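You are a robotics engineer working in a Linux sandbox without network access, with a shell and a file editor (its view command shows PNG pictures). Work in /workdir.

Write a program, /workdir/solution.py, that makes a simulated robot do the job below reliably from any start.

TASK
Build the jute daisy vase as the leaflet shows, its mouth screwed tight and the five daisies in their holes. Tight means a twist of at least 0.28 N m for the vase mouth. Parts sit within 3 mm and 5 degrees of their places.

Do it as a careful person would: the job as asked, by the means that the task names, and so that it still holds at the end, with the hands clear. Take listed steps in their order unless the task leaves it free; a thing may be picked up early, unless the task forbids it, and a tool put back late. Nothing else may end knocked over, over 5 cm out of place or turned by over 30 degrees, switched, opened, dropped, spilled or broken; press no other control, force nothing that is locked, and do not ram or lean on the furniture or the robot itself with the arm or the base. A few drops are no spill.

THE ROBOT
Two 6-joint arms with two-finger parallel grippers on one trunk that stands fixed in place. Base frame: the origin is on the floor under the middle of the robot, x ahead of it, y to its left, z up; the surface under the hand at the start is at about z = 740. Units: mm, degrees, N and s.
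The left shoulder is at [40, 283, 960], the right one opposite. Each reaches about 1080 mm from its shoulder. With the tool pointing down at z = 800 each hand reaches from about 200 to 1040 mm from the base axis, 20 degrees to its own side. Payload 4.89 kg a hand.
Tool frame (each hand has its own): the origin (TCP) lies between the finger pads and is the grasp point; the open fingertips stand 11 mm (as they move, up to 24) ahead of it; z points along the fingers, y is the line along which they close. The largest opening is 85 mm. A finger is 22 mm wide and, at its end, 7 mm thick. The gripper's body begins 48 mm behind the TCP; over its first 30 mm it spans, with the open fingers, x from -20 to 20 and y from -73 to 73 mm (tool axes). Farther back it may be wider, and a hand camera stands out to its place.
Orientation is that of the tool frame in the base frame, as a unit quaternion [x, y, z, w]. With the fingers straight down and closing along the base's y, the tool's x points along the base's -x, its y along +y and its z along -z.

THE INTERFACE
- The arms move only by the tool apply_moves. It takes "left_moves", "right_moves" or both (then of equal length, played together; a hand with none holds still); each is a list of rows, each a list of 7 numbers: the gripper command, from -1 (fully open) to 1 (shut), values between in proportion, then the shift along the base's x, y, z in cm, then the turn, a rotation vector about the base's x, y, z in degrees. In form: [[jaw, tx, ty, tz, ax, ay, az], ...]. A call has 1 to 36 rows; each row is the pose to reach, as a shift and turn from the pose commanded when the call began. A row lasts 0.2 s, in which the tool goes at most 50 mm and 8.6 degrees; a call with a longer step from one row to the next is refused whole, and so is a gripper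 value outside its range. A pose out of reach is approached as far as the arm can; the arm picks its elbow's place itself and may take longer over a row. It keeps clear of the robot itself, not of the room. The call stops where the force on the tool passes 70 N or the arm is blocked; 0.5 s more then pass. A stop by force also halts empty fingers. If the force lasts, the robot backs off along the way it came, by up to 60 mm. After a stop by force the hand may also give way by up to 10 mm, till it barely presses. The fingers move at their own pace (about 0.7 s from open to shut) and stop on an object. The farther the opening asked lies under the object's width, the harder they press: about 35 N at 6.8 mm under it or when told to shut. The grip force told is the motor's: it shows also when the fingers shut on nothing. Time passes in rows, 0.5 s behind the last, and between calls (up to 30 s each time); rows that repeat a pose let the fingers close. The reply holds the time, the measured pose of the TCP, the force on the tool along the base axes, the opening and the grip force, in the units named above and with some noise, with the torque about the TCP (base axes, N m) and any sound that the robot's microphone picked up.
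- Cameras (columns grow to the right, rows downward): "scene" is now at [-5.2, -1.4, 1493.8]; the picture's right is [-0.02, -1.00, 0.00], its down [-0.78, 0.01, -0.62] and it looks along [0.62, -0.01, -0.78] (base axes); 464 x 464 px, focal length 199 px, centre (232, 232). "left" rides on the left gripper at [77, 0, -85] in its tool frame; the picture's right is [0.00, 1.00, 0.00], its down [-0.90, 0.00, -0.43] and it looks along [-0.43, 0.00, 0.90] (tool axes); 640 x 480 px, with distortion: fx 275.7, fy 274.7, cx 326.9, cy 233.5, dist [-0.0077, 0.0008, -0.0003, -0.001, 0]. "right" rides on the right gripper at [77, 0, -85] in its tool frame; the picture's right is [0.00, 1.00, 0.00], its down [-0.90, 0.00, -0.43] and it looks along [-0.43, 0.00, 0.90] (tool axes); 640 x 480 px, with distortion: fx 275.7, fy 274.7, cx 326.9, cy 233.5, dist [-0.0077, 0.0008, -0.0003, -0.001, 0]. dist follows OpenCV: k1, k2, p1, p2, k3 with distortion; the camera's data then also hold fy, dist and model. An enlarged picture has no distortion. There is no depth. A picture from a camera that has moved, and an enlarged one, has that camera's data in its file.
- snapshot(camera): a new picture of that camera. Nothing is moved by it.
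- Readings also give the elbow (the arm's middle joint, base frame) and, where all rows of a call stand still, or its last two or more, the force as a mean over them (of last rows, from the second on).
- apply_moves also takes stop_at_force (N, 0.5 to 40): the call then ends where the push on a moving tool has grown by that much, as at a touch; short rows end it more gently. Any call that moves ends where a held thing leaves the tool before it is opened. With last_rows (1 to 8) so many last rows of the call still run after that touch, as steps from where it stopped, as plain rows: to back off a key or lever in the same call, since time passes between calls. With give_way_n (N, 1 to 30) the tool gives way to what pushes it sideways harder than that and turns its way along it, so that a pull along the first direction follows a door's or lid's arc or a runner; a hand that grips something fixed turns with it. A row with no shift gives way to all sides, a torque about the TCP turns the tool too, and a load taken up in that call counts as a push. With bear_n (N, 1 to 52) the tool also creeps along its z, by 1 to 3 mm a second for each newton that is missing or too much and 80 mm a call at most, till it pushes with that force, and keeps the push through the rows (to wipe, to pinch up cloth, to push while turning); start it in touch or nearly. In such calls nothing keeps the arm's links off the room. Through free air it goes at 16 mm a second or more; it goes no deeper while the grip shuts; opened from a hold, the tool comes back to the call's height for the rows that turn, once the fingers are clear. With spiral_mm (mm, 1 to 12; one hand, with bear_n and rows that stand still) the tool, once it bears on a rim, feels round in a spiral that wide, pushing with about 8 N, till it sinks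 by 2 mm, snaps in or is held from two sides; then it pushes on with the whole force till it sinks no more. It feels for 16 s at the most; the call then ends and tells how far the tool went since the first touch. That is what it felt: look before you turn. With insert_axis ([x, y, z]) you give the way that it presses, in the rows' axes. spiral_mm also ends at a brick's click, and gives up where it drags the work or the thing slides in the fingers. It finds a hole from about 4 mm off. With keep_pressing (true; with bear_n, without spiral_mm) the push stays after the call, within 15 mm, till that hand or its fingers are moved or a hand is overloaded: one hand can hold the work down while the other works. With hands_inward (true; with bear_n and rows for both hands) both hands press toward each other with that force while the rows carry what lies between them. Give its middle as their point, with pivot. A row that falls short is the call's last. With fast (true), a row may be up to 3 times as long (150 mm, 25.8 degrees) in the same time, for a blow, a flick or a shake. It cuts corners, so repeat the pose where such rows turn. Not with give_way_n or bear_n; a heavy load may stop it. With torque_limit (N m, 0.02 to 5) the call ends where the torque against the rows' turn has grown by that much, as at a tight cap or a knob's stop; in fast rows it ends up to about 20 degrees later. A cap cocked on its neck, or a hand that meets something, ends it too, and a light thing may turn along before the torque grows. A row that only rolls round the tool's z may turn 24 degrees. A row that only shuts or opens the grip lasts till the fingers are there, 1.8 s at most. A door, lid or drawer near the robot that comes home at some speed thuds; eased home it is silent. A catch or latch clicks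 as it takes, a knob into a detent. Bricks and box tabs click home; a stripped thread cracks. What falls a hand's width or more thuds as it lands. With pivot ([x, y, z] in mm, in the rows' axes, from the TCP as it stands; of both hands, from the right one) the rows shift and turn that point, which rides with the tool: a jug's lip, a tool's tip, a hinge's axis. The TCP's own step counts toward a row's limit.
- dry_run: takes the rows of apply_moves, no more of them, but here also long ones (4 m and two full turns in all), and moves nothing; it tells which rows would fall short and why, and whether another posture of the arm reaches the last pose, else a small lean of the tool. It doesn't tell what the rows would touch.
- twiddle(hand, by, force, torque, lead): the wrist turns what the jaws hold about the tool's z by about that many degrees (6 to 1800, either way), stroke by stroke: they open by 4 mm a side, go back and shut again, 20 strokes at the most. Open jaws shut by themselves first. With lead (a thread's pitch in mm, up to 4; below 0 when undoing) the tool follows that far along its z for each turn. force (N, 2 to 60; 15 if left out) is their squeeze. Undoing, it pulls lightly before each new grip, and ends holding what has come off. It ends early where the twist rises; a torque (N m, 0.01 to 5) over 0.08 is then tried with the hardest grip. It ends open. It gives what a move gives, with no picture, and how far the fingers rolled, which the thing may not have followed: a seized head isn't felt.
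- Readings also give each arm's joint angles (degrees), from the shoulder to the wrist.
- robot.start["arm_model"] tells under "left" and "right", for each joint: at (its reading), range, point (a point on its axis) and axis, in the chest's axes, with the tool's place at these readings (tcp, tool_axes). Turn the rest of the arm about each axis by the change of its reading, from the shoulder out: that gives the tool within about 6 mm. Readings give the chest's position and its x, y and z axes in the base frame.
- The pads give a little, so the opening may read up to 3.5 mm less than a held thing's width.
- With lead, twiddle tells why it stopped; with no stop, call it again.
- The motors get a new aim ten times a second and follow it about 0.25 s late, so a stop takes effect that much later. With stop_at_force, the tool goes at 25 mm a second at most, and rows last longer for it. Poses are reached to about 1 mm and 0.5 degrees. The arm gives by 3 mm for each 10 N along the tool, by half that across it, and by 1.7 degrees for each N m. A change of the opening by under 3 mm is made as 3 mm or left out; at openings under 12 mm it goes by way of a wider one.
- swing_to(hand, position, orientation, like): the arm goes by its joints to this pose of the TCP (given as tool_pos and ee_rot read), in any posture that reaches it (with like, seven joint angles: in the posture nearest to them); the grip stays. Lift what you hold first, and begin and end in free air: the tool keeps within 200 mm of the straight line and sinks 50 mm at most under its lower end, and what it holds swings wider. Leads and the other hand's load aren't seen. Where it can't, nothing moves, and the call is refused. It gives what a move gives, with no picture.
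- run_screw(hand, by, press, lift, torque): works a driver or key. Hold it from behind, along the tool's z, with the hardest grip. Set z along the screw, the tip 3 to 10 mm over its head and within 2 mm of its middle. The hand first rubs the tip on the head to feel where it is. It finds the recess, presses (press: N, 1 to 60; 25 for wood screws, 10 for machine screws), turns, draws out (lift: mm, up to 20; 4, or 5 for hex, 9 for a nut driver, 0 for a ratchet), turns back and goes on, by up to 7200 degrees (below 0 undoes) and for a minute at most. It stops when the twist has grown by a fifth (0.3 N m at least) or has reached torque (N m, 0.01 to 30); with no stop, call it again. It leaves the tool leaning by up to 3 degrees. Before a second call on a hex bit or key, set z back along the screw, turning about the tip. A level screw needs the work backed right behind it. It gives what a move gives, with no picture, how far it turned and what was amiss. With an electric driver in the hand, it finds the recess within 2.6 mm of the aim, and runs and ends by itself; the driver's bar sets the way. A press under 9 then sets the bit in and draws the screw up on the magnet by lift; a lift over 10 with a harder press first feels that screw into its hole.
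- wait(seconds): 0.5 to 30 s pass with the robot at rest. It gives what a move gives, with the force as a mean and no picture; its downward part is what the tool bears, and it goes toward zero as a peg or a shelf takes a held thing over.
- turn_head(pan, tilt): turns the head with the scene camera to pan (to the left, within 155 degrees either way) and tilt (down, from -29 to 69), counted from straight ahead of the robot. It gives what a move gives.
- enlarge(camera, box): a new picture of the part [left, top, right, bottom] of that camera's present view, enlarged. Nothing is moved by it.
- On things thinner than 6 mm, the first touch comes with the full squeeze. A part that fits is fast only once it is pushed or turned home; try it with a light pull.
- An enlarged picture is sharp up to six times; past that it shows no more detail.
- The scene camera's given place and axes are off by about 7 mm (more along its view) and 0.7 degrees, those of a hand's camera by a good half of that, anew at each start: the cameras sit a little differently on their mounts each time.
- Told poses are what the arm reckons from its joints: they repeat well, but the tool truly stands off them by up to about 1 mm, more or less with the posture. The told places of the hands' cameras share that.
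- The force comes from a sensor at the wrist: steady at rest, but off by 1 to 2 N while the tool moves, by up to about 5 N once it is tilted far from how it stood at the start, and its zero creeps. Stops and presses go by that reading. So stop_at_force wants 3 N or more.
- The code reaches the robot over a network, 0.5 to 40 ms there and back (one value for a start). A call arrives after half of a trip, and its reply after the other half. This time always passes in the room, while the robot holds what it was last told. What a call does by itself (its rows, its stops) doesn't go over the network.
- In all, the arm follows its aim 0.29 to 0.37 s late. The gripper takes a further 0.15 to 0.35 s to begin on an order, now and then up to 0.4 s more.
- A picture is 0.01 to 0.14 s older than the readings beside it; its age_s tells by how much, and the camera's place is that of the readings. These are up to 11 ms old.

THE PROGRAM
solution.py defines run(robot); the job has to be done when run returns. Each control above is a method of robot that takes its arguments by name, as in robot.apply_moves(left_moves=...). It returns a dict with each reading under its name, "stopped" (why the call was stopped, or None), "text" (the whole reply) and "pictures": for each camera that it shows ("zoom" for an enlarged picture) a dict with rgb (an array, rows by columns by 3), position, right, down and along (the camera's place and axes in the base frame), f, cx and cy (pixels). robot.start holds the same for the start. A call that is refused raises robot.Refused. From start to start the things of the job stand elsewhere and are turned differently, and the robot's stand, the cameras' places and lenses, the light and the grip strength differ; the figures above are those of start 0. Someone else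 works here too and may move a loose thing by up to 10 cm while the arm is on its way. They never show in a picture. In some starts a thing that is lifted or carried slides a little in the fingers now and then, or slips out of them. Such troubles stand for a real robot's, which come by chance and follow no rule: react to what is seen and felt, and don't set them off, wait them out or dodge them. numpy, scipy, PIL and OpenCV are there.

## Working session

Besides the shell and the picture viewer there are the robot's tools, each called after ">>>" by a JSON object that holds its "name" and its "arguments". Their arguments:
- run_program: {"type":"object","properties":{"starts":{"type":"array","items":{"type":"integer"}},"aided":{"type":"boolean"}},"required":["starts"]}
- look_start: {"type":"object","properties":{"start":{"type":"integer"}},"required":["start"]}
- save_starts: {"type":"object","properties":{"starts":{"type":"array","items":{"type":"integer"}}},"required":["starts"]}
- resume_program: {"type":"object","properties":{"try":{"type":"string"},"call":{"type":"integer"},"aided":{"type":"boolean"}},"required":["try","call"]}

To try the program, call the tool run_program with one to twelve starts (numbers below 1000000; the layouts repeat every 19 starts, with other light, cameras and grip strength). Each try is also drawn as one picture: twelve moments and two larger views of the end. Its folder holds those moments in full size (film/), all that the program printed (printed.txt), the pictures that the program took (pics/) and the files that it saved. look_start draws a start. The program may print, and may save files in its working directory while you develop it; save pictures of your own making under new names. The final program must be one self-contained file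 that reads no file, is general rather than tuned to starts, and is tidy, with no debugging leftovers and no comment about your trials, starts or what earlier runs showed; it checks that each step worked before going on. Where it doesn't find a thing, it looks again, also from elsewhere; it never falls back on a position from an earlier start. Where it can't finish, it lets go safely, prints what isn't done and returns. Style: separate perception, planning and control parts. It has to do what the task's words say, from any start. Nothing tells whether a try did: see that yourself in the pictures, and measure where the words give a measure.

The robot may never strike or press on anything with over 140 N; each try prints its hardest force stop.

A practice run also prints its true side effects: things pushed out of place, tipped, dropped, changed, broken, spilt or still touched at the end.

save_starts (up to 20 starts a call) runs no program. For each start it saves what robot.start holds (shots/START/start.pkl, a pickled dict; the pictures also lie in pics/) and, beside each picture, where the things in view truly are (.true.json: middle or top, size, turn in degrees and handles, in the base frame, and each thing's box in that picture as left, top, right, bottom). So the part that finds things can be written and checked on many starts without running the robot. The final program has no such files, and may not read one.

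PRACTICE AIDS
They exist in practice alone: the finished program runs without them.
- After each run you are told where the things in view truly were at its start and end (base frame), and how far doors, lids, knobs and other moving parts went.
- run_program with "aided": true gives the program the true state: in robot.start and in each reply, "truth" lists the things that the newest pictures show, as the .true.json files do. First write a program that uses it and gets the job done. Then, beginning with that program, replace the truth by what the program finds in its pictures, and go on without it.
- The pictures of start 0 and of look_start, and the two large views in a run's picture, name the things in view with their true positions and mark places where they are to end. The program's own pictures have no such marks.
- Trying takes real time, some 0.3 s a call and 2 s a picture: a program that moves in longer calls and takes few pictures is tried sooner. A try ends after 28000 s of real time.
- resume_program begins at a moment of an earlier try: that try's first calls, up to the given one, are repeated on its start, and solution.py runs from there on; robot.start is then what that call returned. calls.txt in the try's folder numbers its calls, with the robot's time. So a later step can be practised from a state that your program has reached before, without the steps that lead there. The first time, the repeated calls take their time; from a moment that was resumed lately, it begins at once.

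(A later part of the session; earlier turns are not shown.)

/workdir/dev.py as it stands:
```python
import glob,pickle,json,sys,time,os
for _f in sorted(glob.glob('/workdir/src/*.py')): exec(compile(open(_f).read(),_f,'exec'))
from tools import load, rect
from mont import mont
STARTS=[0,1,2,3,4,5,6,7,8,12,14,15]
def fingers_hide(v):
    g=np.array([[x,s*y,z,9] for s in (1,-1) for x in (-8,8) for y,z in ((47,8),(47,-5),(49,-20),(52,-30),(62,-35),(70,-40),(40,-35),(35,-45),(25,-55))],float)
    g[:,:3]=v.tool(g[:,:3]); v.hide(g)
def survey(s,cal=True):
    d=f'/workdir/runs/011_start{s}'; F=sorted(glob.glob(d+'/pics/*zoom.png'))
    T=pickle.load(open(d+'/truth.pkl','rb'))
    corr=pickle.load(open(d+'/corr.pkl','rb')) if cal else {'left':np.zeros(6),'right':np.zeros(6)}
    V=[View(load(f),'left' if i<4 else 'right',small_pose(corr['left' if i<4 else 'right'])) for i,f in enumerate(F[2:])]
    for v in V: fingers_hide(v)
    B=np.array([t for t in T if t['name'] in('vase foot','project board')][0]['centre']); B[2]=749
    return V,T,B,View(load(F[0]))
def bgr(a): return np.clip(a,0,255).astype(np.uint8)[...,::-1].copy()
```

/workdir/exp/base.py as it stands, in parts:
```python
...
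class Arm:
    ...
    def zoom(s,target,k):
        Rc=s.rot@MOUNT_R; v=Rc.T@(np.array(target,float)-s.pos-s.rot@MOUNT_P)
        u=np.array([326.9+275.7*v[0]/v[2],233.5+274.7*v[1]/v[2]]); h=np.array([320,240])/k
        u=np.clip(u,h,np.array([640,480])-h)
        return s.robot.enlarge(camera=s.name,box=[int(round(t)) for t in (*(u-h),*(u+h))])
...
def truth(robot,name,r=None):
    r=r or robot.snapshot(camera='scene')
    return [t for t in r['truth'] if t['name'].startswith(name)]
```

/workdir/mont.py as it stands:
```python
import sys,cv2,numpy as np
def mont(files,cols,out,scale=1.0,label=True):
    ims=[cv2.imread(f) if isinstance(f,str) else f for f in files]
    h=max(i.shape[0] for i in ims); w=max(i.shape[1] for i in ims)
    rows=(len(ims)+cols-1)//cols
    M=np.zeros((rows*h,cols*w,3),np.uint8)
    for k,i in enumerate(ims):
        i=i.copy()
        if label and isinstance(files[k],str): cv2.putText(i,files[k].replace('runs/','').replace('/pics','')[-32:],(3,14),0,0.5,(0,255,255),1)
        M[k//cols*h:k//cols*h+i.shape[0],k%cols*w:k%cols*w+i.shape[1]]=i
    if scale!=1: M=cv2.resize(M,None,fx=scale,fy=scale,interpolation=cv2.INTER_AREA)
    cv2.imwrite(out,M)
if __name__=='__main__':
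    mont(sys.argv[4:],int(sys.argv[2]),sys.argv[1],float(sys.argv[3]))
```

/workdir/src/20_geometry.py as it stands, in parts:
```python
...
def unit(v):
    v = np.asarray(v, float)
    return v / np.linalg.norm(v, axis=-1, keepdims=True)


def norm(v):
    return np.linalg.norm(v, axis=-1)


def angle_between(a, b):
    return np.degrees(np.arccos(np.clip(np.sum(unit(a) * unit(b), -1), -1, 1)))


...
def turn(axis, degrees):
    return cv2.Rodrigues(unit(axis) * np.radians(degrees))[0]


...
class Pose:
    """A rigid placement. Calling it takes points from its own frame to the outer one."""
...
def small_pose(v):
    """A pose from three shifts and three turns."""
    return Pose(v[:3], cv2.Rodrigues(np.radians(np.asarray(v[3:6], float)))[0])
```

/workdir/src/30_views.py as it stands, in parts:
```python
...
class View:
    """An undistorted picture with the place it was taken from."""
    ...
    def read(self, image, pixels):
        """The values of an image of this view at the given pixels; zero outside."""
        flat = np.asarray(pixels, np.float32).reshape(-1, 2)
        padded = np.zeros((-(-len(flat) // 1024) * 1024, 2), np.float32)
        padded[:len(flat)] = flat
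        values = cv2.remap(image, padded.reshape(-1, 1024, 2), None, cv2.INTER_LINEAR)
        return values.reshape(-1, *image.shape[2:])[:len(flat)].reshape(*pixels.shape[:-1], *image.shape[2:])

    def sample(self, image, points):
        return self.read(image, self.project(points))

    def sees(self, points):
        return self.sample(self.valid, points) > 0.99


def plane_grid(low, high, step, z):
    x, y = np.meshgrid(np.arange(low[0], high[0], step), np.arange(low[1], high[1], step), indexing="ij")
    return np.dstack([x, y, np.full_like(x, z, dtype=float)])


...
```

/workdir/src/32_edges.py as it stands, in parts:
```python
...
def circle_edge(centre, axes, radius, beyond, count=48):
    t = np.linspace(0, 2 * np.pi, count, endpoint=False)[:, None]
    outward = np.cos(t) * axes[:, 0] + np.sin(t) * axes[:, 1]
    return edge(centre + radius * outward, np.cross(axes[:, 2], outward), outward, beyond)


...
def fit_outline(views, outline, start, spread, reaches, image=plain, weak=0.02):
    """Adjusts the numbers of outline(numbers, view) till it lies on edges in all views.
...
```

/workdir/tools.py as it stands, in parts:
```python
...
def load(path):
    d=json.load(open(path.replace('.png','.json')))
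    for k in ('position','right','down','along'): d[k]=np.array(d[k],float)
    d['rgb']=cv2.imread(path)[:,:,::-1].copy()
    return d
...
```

View /workdir/m1.png

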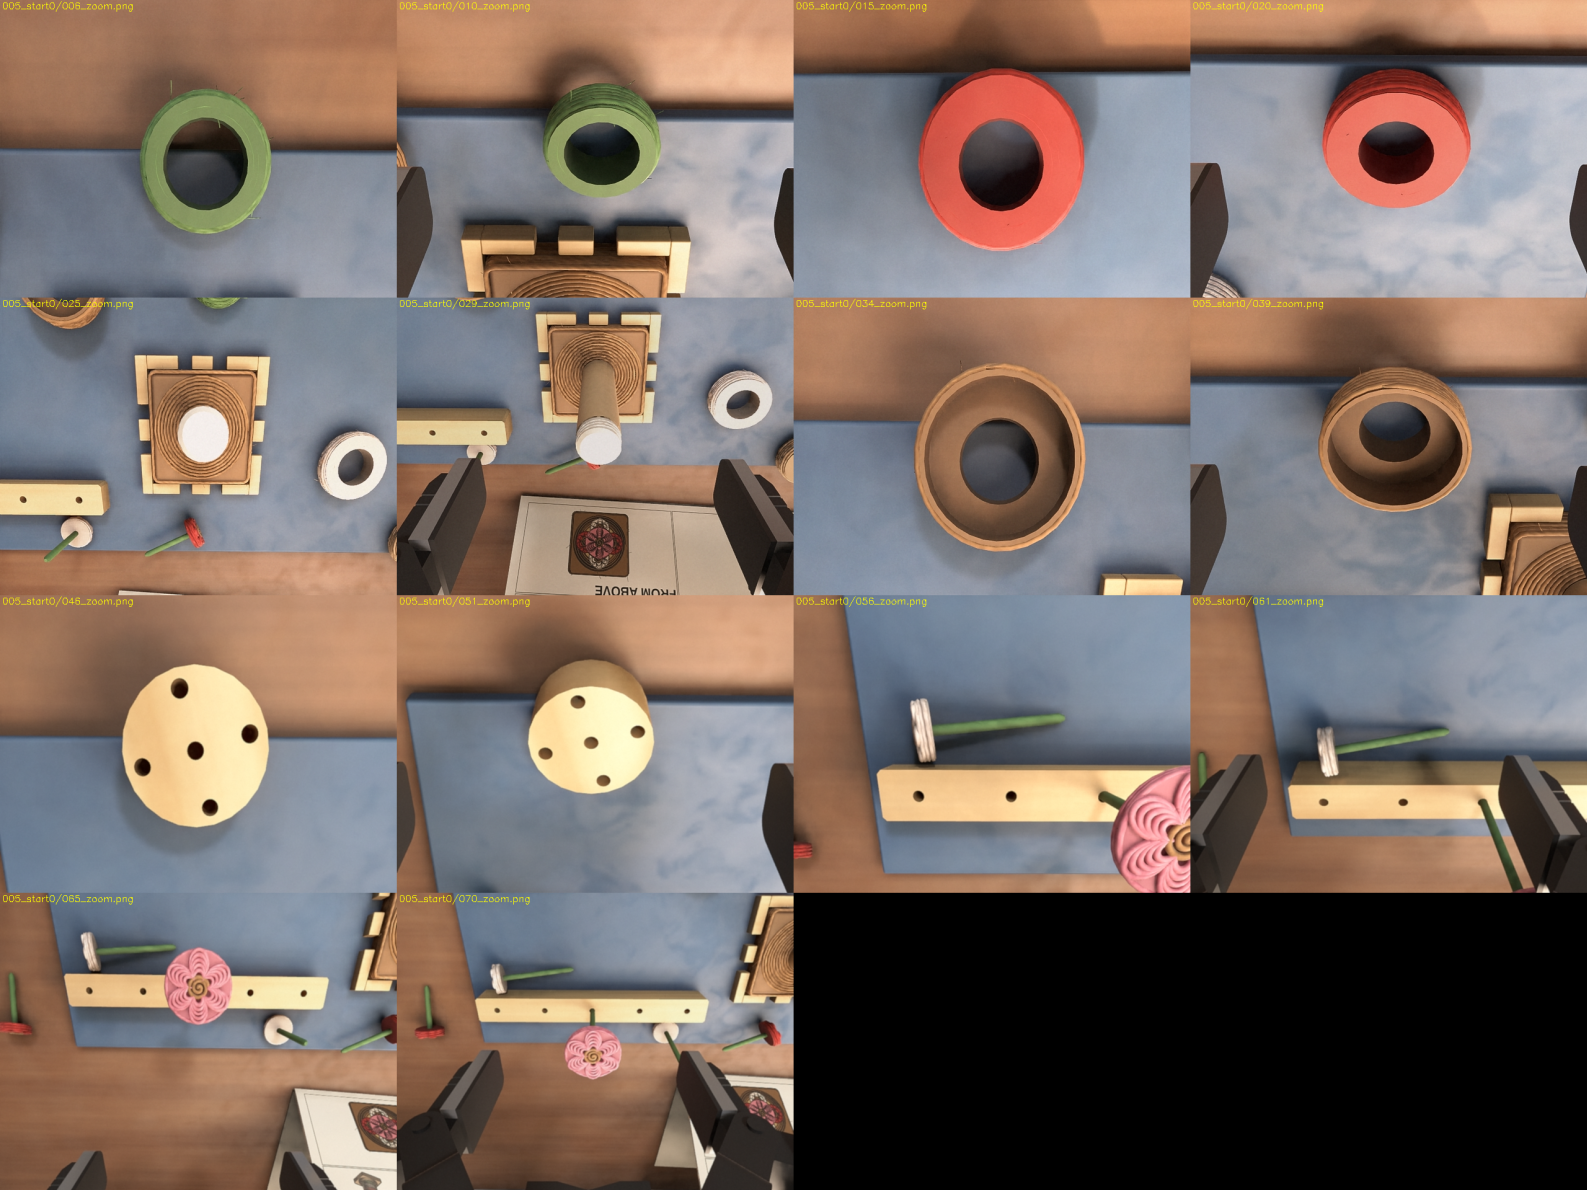

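```bash
cd /workdir && cat > t_dim.py <<'E'
from dev import *
np.set_printoptions(precision=2,suppress=True,linewidth=150)
F=sorted(glob.glob('runs/005_start0/pics/*zoom.png'))
for cf in ('corr','corr2'):
    c=pickle.load(open(f'runs/011_start0/{cf}.pkl','rb')); print(cf,c)
    V=[View(load(f),h,small_pose(c[h])) for f,h in zip(F,['left']*8+['right']*6)]
    I=np.eye(3)
    def circ(name,vs,c0,r0,pol):
        n,s=fit_outline(vs,lambda n,v:circle_edge(n[:3],I,n[3],pol),[*c0,r0],[3,3,4,2],(3,2,1,0.6,0.4)); print(' ',name,n,round(s,2))
    circ('green hole',V[0:2],[570,66,768],14.7,BRIGHTER)
    circ('red hole',V[2:4],[595,287,768],14.7,BRIGHTER)
    circ('post',V[4:6],[675,55,875],13,DARKER)
    circ('mouth rim in',V[6:8],[579,-42,779],26,BRIGHTER)
    def block(n,v):
        P=Pose(n[:3],turn(Z,n[3])); return np.vstack([circle_edge(P(n[4]*np.array(h)),I,n[5],BRIGHTER,16) for h in ([0,0,0],X,Y,-X,-Y)])
    print('  block',*fit_outline(V[8:10],block,[570,-192,775,16,18.7,2.7],[3,3,4,4,1,.5],(2.5,2,1,.6,.4)))
    circ('block rim',V[8:10],[570,-192,775],25,DARKER)
T=pickle.load(open('runs/011_start0/truth.pkl','rb'))
for t in T: print(t['name'],t['centre'],t.get('size'),t.get('foot_top_z'))
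E
python3 t_dim.py; ls runs/005_start0; grep -i -A30 "truly" runs/005_start0/printed.txt | head
```

```text
corr {'left': array([-2.37, -4.73, -1.39, -0.3 , -0.2 , -0.15]), 'right': array([ 1.2 , -0.41,  0.76,  0.09,  0.36, -0.31])}
  green hole [570.74  65.65 764.21  14.64] 1.0
  red hole [595.92 286.92 764.14  14.65] 1.0
  post [675.7   54.75 869.5   13.47] 0.73
  mouth rim in [579.84 -42.29 775.22  26.05] 1.0
  block [ 571.04 -190.88  771.26   15.88   19.21    2.83] 1.0
  block rim [ 571.06 -190.86  771.22   25.14] 1.0
corr2 {'left': array([-2.08, -3.62, -4.66, -0.3 , -0.2 , -0.15]), 'right': array([ 0.82,  0.92, -2.91,  0.09,  0.36, -0.31])}
  green hole [570.34  65.94 767.63  14.64] 1.0
  red hole [595.5  287.21 767.6   14.65] 1.0
  post [675.33  55.15 871.27  13.66] 0.79
  mouth rim in [579.42 -41.99 778.67  26.05] 1.0
  block [ 570.65 -191.26  775.17   15.88   19.2     2.83] 1.0
  block rim [ 570.67 -191.24  775.13   25.14] 1.0
green wound ring [570.0, 66.0, 758.0] [47.0, 47.0, 19.0] [749.0, 768.0]
cream wound ring [702.0, 185.0, 758.0] [55.0, 55.0, 19.0] [749.0, 768.0]
red wound ring [595.0, 287.0, 758.0] [59.0, 59.0, 19.0] [749.0, 768.0]
beige wound ring [769.0, 263.0, 758.0] [52.0, 52.0, 19.0] [749.0, 768.0]
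purple wound ring [750.0, 343.0, 758.0] [43.0, 43.0, 19.0] [749.0, 768.0]
five-hole stem block [570.0, -192.0, 762.0] [50.0, 50.0, 26.0] [749.0, 775.0]
short twine daisy [743.0, -329.0, 749.0] [29.0, 29.0, 57.0] [725.0, 773.0]
short twine daisy [771.0, 28.0, 764.0] [29.0, 29.0, 57.0] [745.0, 782.0]
middling twine daisy [764.0, -63.0, 788.0] [29.0, 29.0, 79.0] [749.0, 828.0]
middling twine daisy [697.0, -205.0, 758.0] [29.0, 29.0, 79.0] [734.0, 781.0]
tall twine daisy [729.0, -146.0, 803.0] [42.0, 42.0, 103.0] [750.0, 855.0]
vase mouth [579.0, -42.0, 764.0] [60.0, 60.0, 30.0] [749.0, 779.0]
vase leaflet [942.0, 172.0, 873.0] [420.0, 193.0, 265.0] [740.0, 1005.0]
vase foot [675.0, 55.0, 812.0] [84.0, 84.0, 126.0] [749.0, 875.0]
project board [675.0, 55.0, 756.0] [660.0, 220.0, 33.0] [740.0, 773.0]
calls.txt
film
film.png
pics
printed.txt
solution.py
```

```bash
cd /workdir && cat > t_dim2.py <<'E'
from dev import *
np.set_printoptions(precision=2,suppress=True,linewidth=150)
F=sorted(glob.glob('runs/005_start0/pics/*zoom.png'))
c=pickle.load(open(f'runs/011_start0/corr2.pkl','rb'))
V=[View(load(f),h,small_pose(c[h])) for f,h in zip(F,['left']*8+['right']*6)]
def rv(v,o,u,w,ur,vr,s,grid=5):
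    a=np.arange(ur[0],ur[1],1/s); b=np.arange(vr[0],vr[1],1/s)
    P=np.array(o,float)+a[None,:,None]*np.array(u,float)+b[:,None,None]*np.array(w,float)
    im=bgr(v.sample(v.rgb,P)); ov=im.copy()
    for t in range(int(np.ceil(ur[0]/grid))*grid,int(ur[1])+1,grid):
        x=int(round((t-ur[0])*s)); cv2.line(ov,(x,0),(x,im.shape[0]),(0,255,255),1); cv2.putText(im,str(t),(x+1,10),0,0.33,(0,0,0),1)
    for t in range(int(np.ceil(vr[0]/grid))*grid,int(vr[1])+1,grid):
        y=int(round((t-vr[0])*s)); cv2.line(ov,(0,y),(im.shape[1],y),(0,255,255),1); cv2.putText(im,str(t),(1,y-1),0,0.33,(0,0,0),1)
    return cv2.addWeighted(im,0.75,ov,0.25,0)
if __name__=='__main__':
    A=[rv(V[4],[675.3,55.1,875],Y,X,(-20,20),(-20,20),10),rv(V[5],[675.3,55.1,875],Y,X,(-20,20),(-20,20),10),rv(V[5],[675.3,55.1,875],Y,-Z,(-20,20),(-10,30),10)]
    a=unit([np.cos(np.radians(3))*0+0.05,-1,0])
    d=unit(np.array([0.05*np.sin(np.radians(80)),-np.sin(np.radians(80)),np.cos(np.radians(80))]))
    Bv=rv(V[10],[697,-205,758],d,np.cross(Z,d)/norm(np.cross(Z,d)),(-50,50),(-20,20),12)
    cv2.imwrite('m1.png',np.vstack([np.hstack(A),Bv]))
E
python3 t_dim2.py
```

```text
(no output)
```

View /workdir/m1.png

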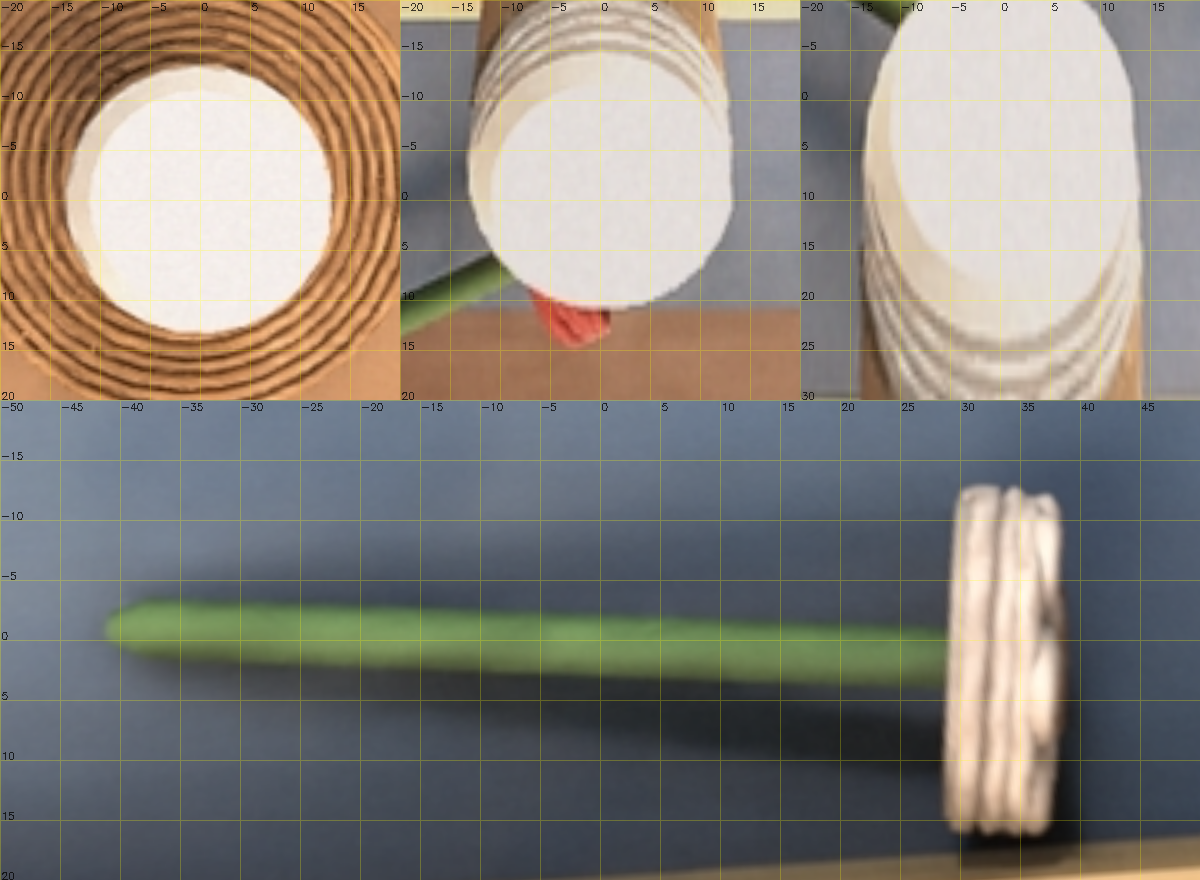

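```bash
cd /workdir
sed -i "s#corr.pkl#corr2.pkl#" dev.py && cat > t_col.py <<'E'
from dev import *
np.set_printoptions(precision=2,suppress=True,linewidth=170)
def chroma(c): c=np.log(np.asarray(c)+4); return np.stack([c[...,0]-c[...,1],c[...,2]-c[...,1],c.mean(-1)],-1)
D={}
for s in STARTS:
    V,T,B,_=survey(s)
    for h in ('left','right'):
        vs=[v for v in V if v.hand==h]
        g=plane_grid(B[:2]-[100,320],B[:2]+[100,320],4,749).reshape(-1,3)
        ref=np.median(np.vstack([chroma(v.sample(v.rgb,g))[v.sees(g)] for v in vs]),0)
        D.setdefault('board abs',[]).append(ref)
        g=plane_grid(B[:2]-[200,450],B[:2]+[-125,450],4,740).reshape(-1,3)
        tb=np.vstack([chroma(v.sample(v.rgb,g))[v.sees(g)] for v in vs]); tm=np.median(tb,0)
        D.setdefault('table abs',[]).append(tm)
        D.setdefault('table',[]).append(tm-ref);D.setdefault('table5',[]).append(np.percentile(tb,5,0)-ref);D.setdefault('table95',[]).append(np.percentile(tb,95,0)-ref)
        for t in T:
            n=t['name'].split(); c=np.array(t['centre']); 
            if t.get('tilt',9)>1: continue
            if 'ring' in n: r=(t['size'][0]/2-2+14.65)/2; z=9.5
            elif 'mouth' in n: r=27.5; z=15
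            elif 'block' in n: r=10; z=13
            elif 'foot' in n: r=6; z=63
            else: continue
            p=circle_edge(c+Z*z,np.eye(3),r,0,24)[:,:3]
            for v in vs:
                if v.sees(p).all(): D.setdefault(t['name'],[]).append(np.median(chroma(v.sample(v.rgb,p)),0)-ref)
for k,v in D.items(): v=np.array(v); print(k.ljust(22),len(v),'med',np.median(v,0),'sd',v.std(0),'lo',np.percentile(v,3,0),'hi',np.percentile(v,97,0))
E
python3 t_col.py
cat > t_ortho.py <<'E'
from dev import *
out=[]
for s in map(int,sys.argv[1:]):
    V,T,B,_=survey(s)
    g=plane_grid(B[:2]-[200,500],B[:2]+[230,500],1.25,762)[::-1,::-1]
    A=np.array([np.where(v.sees(g)[...,None],v.sample(v.rgb,g),np.nan) for v in V])
    import warnings; warnings.simplefilter('ignore')
    out.append(bgr(np.nan_to_num(np.nanmedian(A,0))))
cv2.imwrite('m1.png',np.vstack([np.hstack(out[i:i+2]) for i in range(0,len(out),2)]))
E
python3 t_ortho.py 1 3 4 5 6 7 8 12
```

```text
board abs              24 med [-0.17  0.21  4.78] sd [0.04 0.05 0.1 ] lo [-0.23  0.09  4.62] hi [-0.06  0.26  4.94]
table abs              24 med [ 0.29 -0.21  4.82] sd [0.04 0.05 0.12] lo [ 0.22 -0.33  4.58] hi [ 0.35 -0.15  4.95]
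table                  24 med [ 0.45 -0.41  0.02] sd [0.03 0.02 0.08] lo [ 0.41 -0.46 -0.1 ] hi [ 0.49 -0.37  0.15]
table5                 24 med [ 0.37 -0.46 -0.32] sd [0.04 0.02 0.16] lo [ 0.32 -0.52 -0.65] hi [ 0.44 -0.43 -0.08]
table95                24 med [ 0.49 -0.32  0.21] sd [0.05 0.03 0.08] lo [ 0.45 -0.39  0.11] hi [ 0.6  -0.27  0.35]
green wound ring       57 med [-0.05 -0.56  0.03] sd [0.01 0.04 0.11] lo [-0.07 -0.59 -0.2 ] hi [-0.02 -0.48  0.14]
cream wound ring       72 med [ 0.23 -0.25  0.6 ] sd [0.05 0.04 0.14] lo [ 0.1 -0.3  0.2] hi [ 0.29 -0.18  0.76]
red wound ring         47 med [ 0.98 -0.25 -0.13] sd [0.06 0.02 0.13] lo [ 0.85 -0.29 -0.5 ] hi [ 1.09 -0.23  0.01]
beige wound ring       64 med [ 0.34 -0.39  0.32] sd [0.02 0.03 0.1 ] lo [ 0.28 -0.42  0.12] hi [ 0.37 -0.34  0.48]
purple wound ring      57 med [0.32 0.09 0.24] sd [0.02 0.03 0.14] lo [ 0.27  0.04 -0.08] hi [0.33 0.11 0.43]
five-hole stem block   36 med [ 0.3  -0.45  0.52] sd [0.04 0.02 0.08] lo [ 0.19 -0.48  0.38] hi [ 0.33 -0.38  0.62]
vase mouth             44 med [ 0.41 -0.44  0.04] sd [0.03 0.03 0.12] lo [ 0.35 -0.48 -0.26] hi [ 0.44 -0.39  0.19]
vase foot              33 med [ 0.17 -0.22  0.74] sd [0.05 0.05 0.09] lo [ 0.05 -0.26  0.6 ] hi [ 0.24 -0.1   0.89]
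```

View /workdir/m1.png

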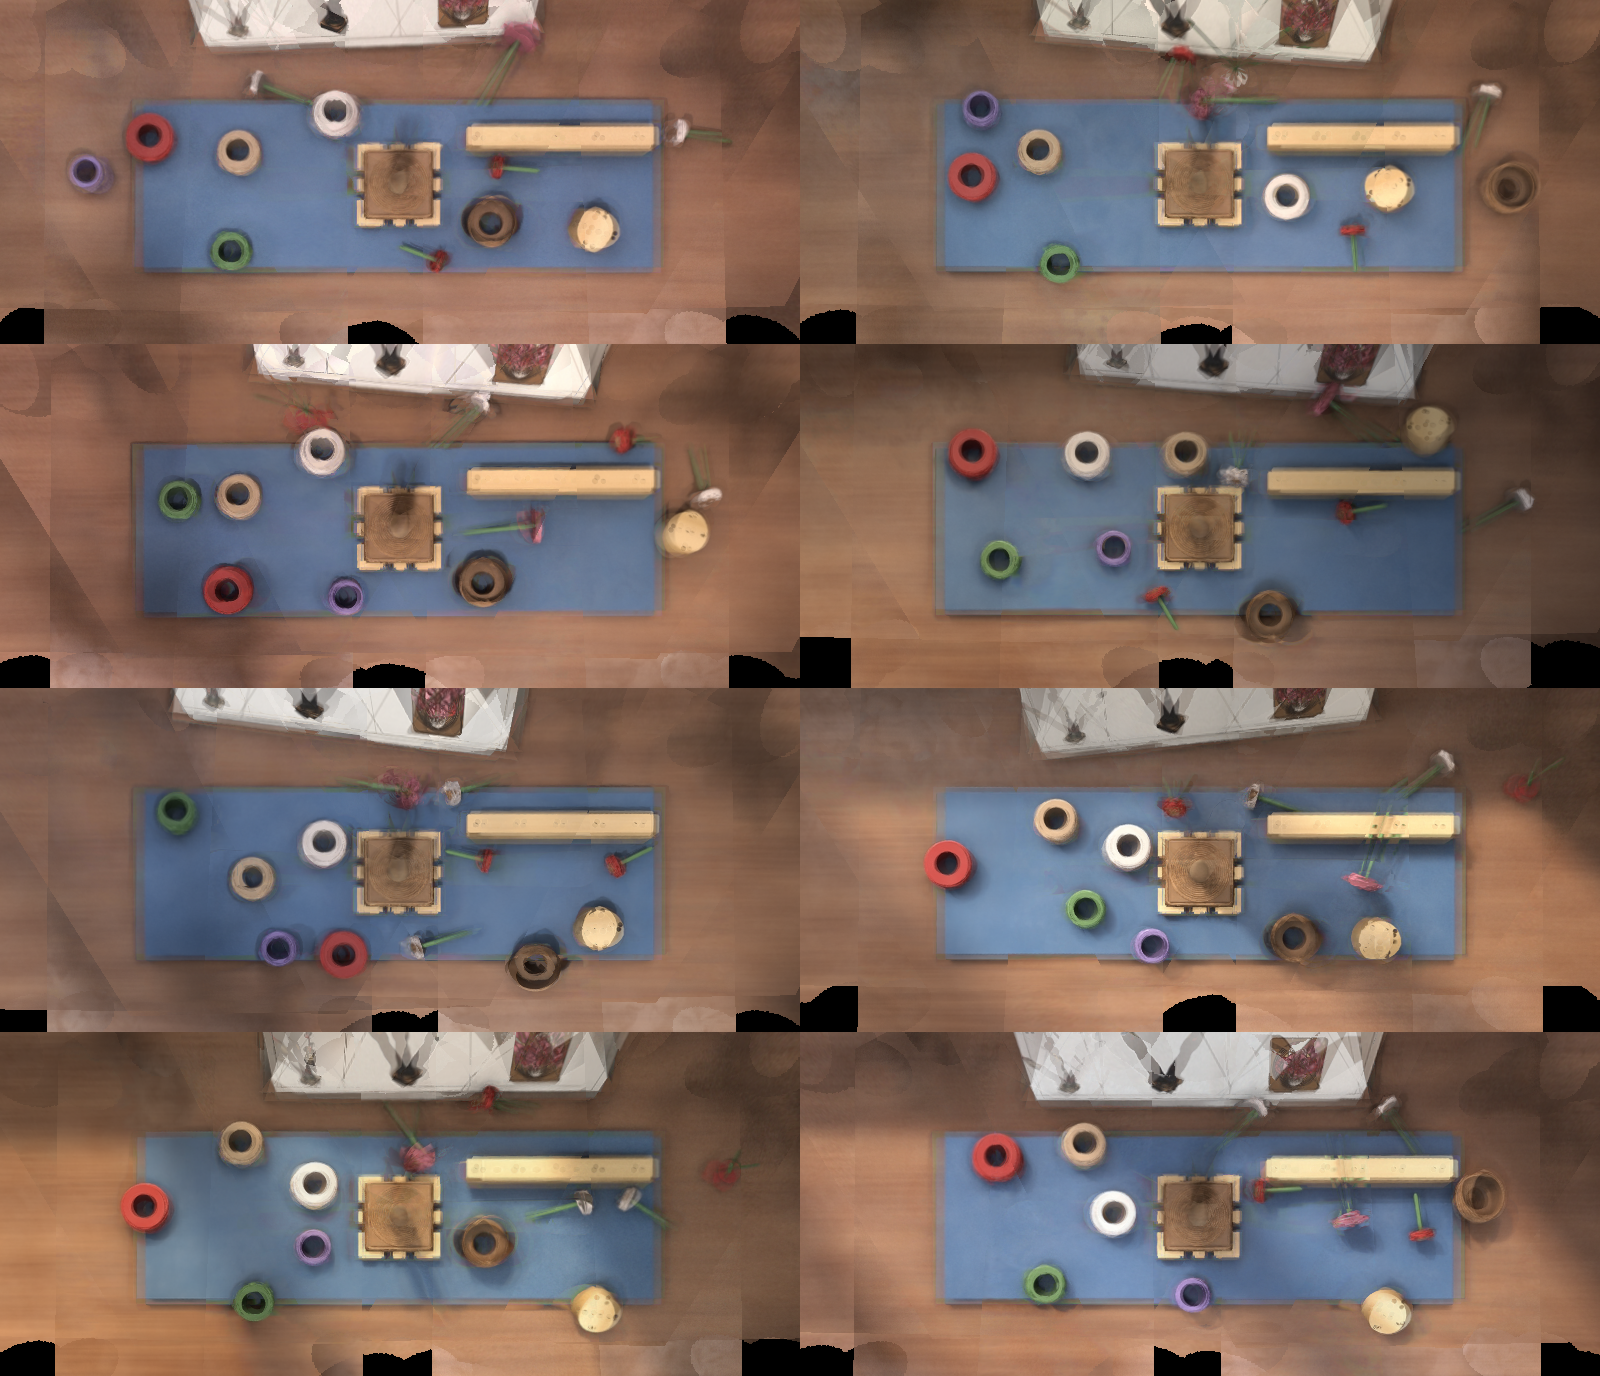

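```bash
cd /workdir && python3 - <<'E'
import pickle,numpy as np
d=pickle.load(open('shots/0/start.pkl','rb'))
print([k for k in d])
for h in ('left','right'):
    m=d['arm_model'][h]
    for k,v in m.items():
        if isinstance(v,list) and isinstance(v[0],dict):
            for j in v: print(h,j)
        else: print(h,k,v)
print({k:v for k,v in d['pictures']['scene'].items() if k!='rgb'})
E
head -c 1500 runs/009_start0/calls.txt; echo; tail -30 runs/009_start0/printed.txt | cut -c1-400; cat runs/011_start*/printed.txt | grep short | head
```

```text
['stopped', 'text', 'clock', 'left_tool_pos', 'left_ee_rot', 'left_ft_force', 'left_ft_torque', 'left_finger_gap', 'left_grasp_force', 'left_joint angles', 'left_elbow', 'right_tool_pos', 'right_ee_rot', 'right_ft_force', 'right_ft_torque', 'right_finger_gap', 'right_grasp_force', 'right_joint angles', 'right_elbow', 'chest position', 'chest axes', 'head pan, tilt', 'pictures', 'arm_model']
left at [8.45, -0.7, 0.0, 99.69, 99.02, 90.01, 8.45]
left range [[-170.0, 170.0], [-95.0, 112.0], [0.0, 0.0], [2.0, 164.0], [-66.0, 273.0], [-170.0, 170.0], [-175.0, 175.0]]
left point [[60.0, 420.0, 0.0], [39.7, 283.5, 0.0], [39.7, 283.5, 0.0], [53.9, 413.8, 425.0], [436.8, 357.0, 363.7], [418.2, 231.3, 363.7], [517.2, 216.7, 263.8]]
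left axis [[0.0, 0.0, -1.0], [0.1469, 0.9892, 0.0], [0.0, 0.0, 0.0], [0.1469, 0.9892, 0.0], [-0.1469, -0.9892, 0.0], [0.9892, -0.1469, 0.0006], [-0.0006, -0.0001, 1.0]]
left slides [False, False, False, False, False, False, False]
left tcp [517.2, 216.7, 121.7]
left tool_axes [[-1.0, 0.0, -0.0006], [-0.0001, 1.0, 0.0001], [0.0006, 0.0001, -1.0]]
right at [-9.95, 19.67, 0.0, 85.32, 105.11, 89.87, -9.92]
right range [[-170.0, 170.0], [-95.0, 112.0], [0.0, 0.0], [2.0, 164.0], [-66.0, 273.0], [-170.0, 170.0], [-175.0, 175.0]]
right point [[60.0, -420.0, 0.0], [83.8, -284.1, 0.0], [83.8, -284.1, 0.0], [202.1, -437.8, 400.2], [575.1, -503.2, 298.8], [597.0, -378.1, 298.8], [695.8, -395.2, 199.0]]
right axis [[0.0, 0.0, 1.0], [0.1727, 0.985, 0.0], [0.0, 0.0, 0.0], [0.1727, 0.985, 0.0], [-0.1727, -0.985, 0.0], [-0.985, 0.1727, -0.0021], [0.0025, 0.0019, -1.0]]
right slides [False, False, False, False, False, False, False]
right tcp [696.1, -394.9, 57.0]
right tool_axes [[-1.0, 0.0005, -0.0025], [0.0005, 1.0, 0.0019], [0.0025, 0.0019, -1.0]]
{'position': array([-5.2000e+00, -1.4000e+00,  1.4938e+03]), 'right': array([-0.0172, -0.9999,  0.    ]), 'down': array([-0.7817,  0.0135, -0.6235]), 'along': array([ 0.6234, -0.0107, -0.7818]), 'f': 199.4, 'cx': 232.0, 'cy': 232.0, 'age_s': 0.034}
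1 2.5 s apply_moves
2 4.5 s apply_moves
3 6.8 s apply_moves
4 8.9 s apply_moves
5 10.4 s apply_moves
6 11.7 s apply_moves
7 12.8 s apply_moves
8 14.2 s apply_moves
9 16.3 s apply_moves
10 17.2 s apply_moves
11 18.7 s apply_moves
12 21.1 s apply_moves
13 23.4 s apply_moves
14 25.6 s apply_moves
15 27.1 s apply_moves
16 28.2 s apply_moves
17 29.6 s apply_moves
18 31.7 s apply_moves
19 32.6 s apply_moves
20 34.7 s apply_moves
21 37.0 s apply_moves
22 39.2 s apply_moves
23 40.7 s apply_moves
24 43.1 s apply_moves
25 44.2 s apply_moves
26 45.7 s apply_moves
27 47.8 s apply_moves
28 48.7 s apply_moves
29 50.6 s apply_moves
30 53.0 s apply_moves
31 55.1 s apply_moves
32 56.6 s apply_moves
33 58.6 s apply_moves
34 59.7 s apply_moves
35 61.1 s apply_moves
36 63.2 s apply_moves
37 64.1 s apply_moves
38 66.5 s apply_moves
39 68.8 s apply_moves
40 70.9 s apply_moves
41 72.4 s apply_moves
42 74.9 s apply_moves
43 76.0 s apply_moves
44 77.3 s apply_moves
45 79.4 s apply_moves
46 80.3 s apply_moves
47 80.3 s snapshot
48 81.9 s apply_moves
49 84.0 s apply_moves
50 86.3 s apply_moves
51 87.8 s apply_moves
52 89.3 s apply_moves
53 90.4 s apply_moves
54 92.6 s apply_moves
55 161.1 s twiddle
56 161.1 s snapshot
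57 162.5 s apply_moves
58 168.4 s apply_moves
59 168.4 s enlarge
60 171.6 s apply_moves
61 174.5 s apply_moves
62 176.6 s apply_moves
63 178.9 s apply_moves
64 180.6 s apply_moves
65 182.3 s apply_moves
66 184.7 s apply_moves
67 184.7 s enlarge
68 186.0 s apply_moves
69 187.8 s apply_move
tw t 161.1 pos [675.1  54.9 895.4] F [ 0.4 -0.1 -0.3] T [0.   0.07 0.01] gap 73.2 grip 0.0 fingers rolled: 1070.0 | strokes: 7
   truth vase mouth [675.0, 55.0, 875.0] 21.0 0
   truth vase foot [675.0, 55.0, 812.0] -91.0 0
grip block t 178.9 pos [ 569.8 -192.   786.2] F [-0.4  0.6 -0.3] T [-0.08 -0.04  0.03] gap 50.4 grip 33.6 
grip block t 180.6 pos [ 569.8 -192.   786.2] F [-0.5  0.6 -0.6] T [-0.1  -0.07  0.03] gap 50.4 grip 34.1 
  stopped: stopped in row 6 (right hand): the force on the tool changed by as much as was asked; the commanded pose now lies on the row's line, as far along as the tool got
down t 187.8 pos [675.3  54.9 927. ] F [0.  0.3 0.3] T [-0.1  -0.02  0.01] gap 50.4 grip 34.3 stopped in row 6 (right hand): the force on the tool changed by as much as was asked; the commanded pose now lies on the row's line, as far along as the tool got
   truth five-hole stem block [676.0, 54.0, 903.0] -180.0 1
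  stopped: stopped in row 4 (right hand): it sank and bears again, or is held from two sides; the commanded pose is now the measured one
spiral t 194.6 pos [674.   54.7 913.1] F [ 0.  -0.2  1.7] T [-0.01 -0.1   0.02] gap 50.4 grip 34.5 the right tool went since the first touch: [-1.4, -0.2, -13.8] | stopped in row 4 (right hand): it sank and bears again, or is held from two sides; the commanded pose is now the measured one
   truth five-hole stem block [674.0, 54.0, 889.0] -180.0 0
   truth five-hole stem block [675.0, 54.0, 889.0] -180.0 0
   truth vase mouth [675.0, 55.0, 875.0] 20.0 0
   truth vase foot [675.0, 55.0, 812.0] -91.0 0
   truth vase leaflet [942.0, 172.0, 873.0] -94.0 0
```

```bash
cd /workdir
python3 - <<'E'
exec(open('t_dim2.py').read().split("if __name__")[0])
A=[]
for v,c in ((V[1],[570.34,65.94,758.5]),(V[3],[595.5,287.2,758.5]),(V[7],[579.4,-42,764])):
    c=np.array(c); d=unit(c-v.pose.pos); up=np.cross(d,Y); print(angle_between(d,-Z))
    A.append(rv(v,c,Y,-unit(up) if up[2]>0 else unit(up),(-35,35),(-35,35),7))
B=[]
for s,i,name in ((2,7,'vase mouth'),(3,6,'vase mouth'),(6,7,'vase mouth')):
    W,T,_,_=survey(s); c=np.array([t for t in T if t['name']==name][0]['centre']); v=W[i]; d=unit(c-v.pose.pos); a=unit(np.cross(Z,d)); print(angle_between(d,-Z))
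    B.append(rv(v,c,a,np.cross(a,d),(-35,35),(-35,35),7))
cv2.imwrite('m1.png',np.vstack([np.hstack(A),np.hstack(B)]))
E
```

```text
33.94117188606798
34.06275971732707
32.989724911115474
40.58878870658864
47.57406459702505
24.98328833640567
```

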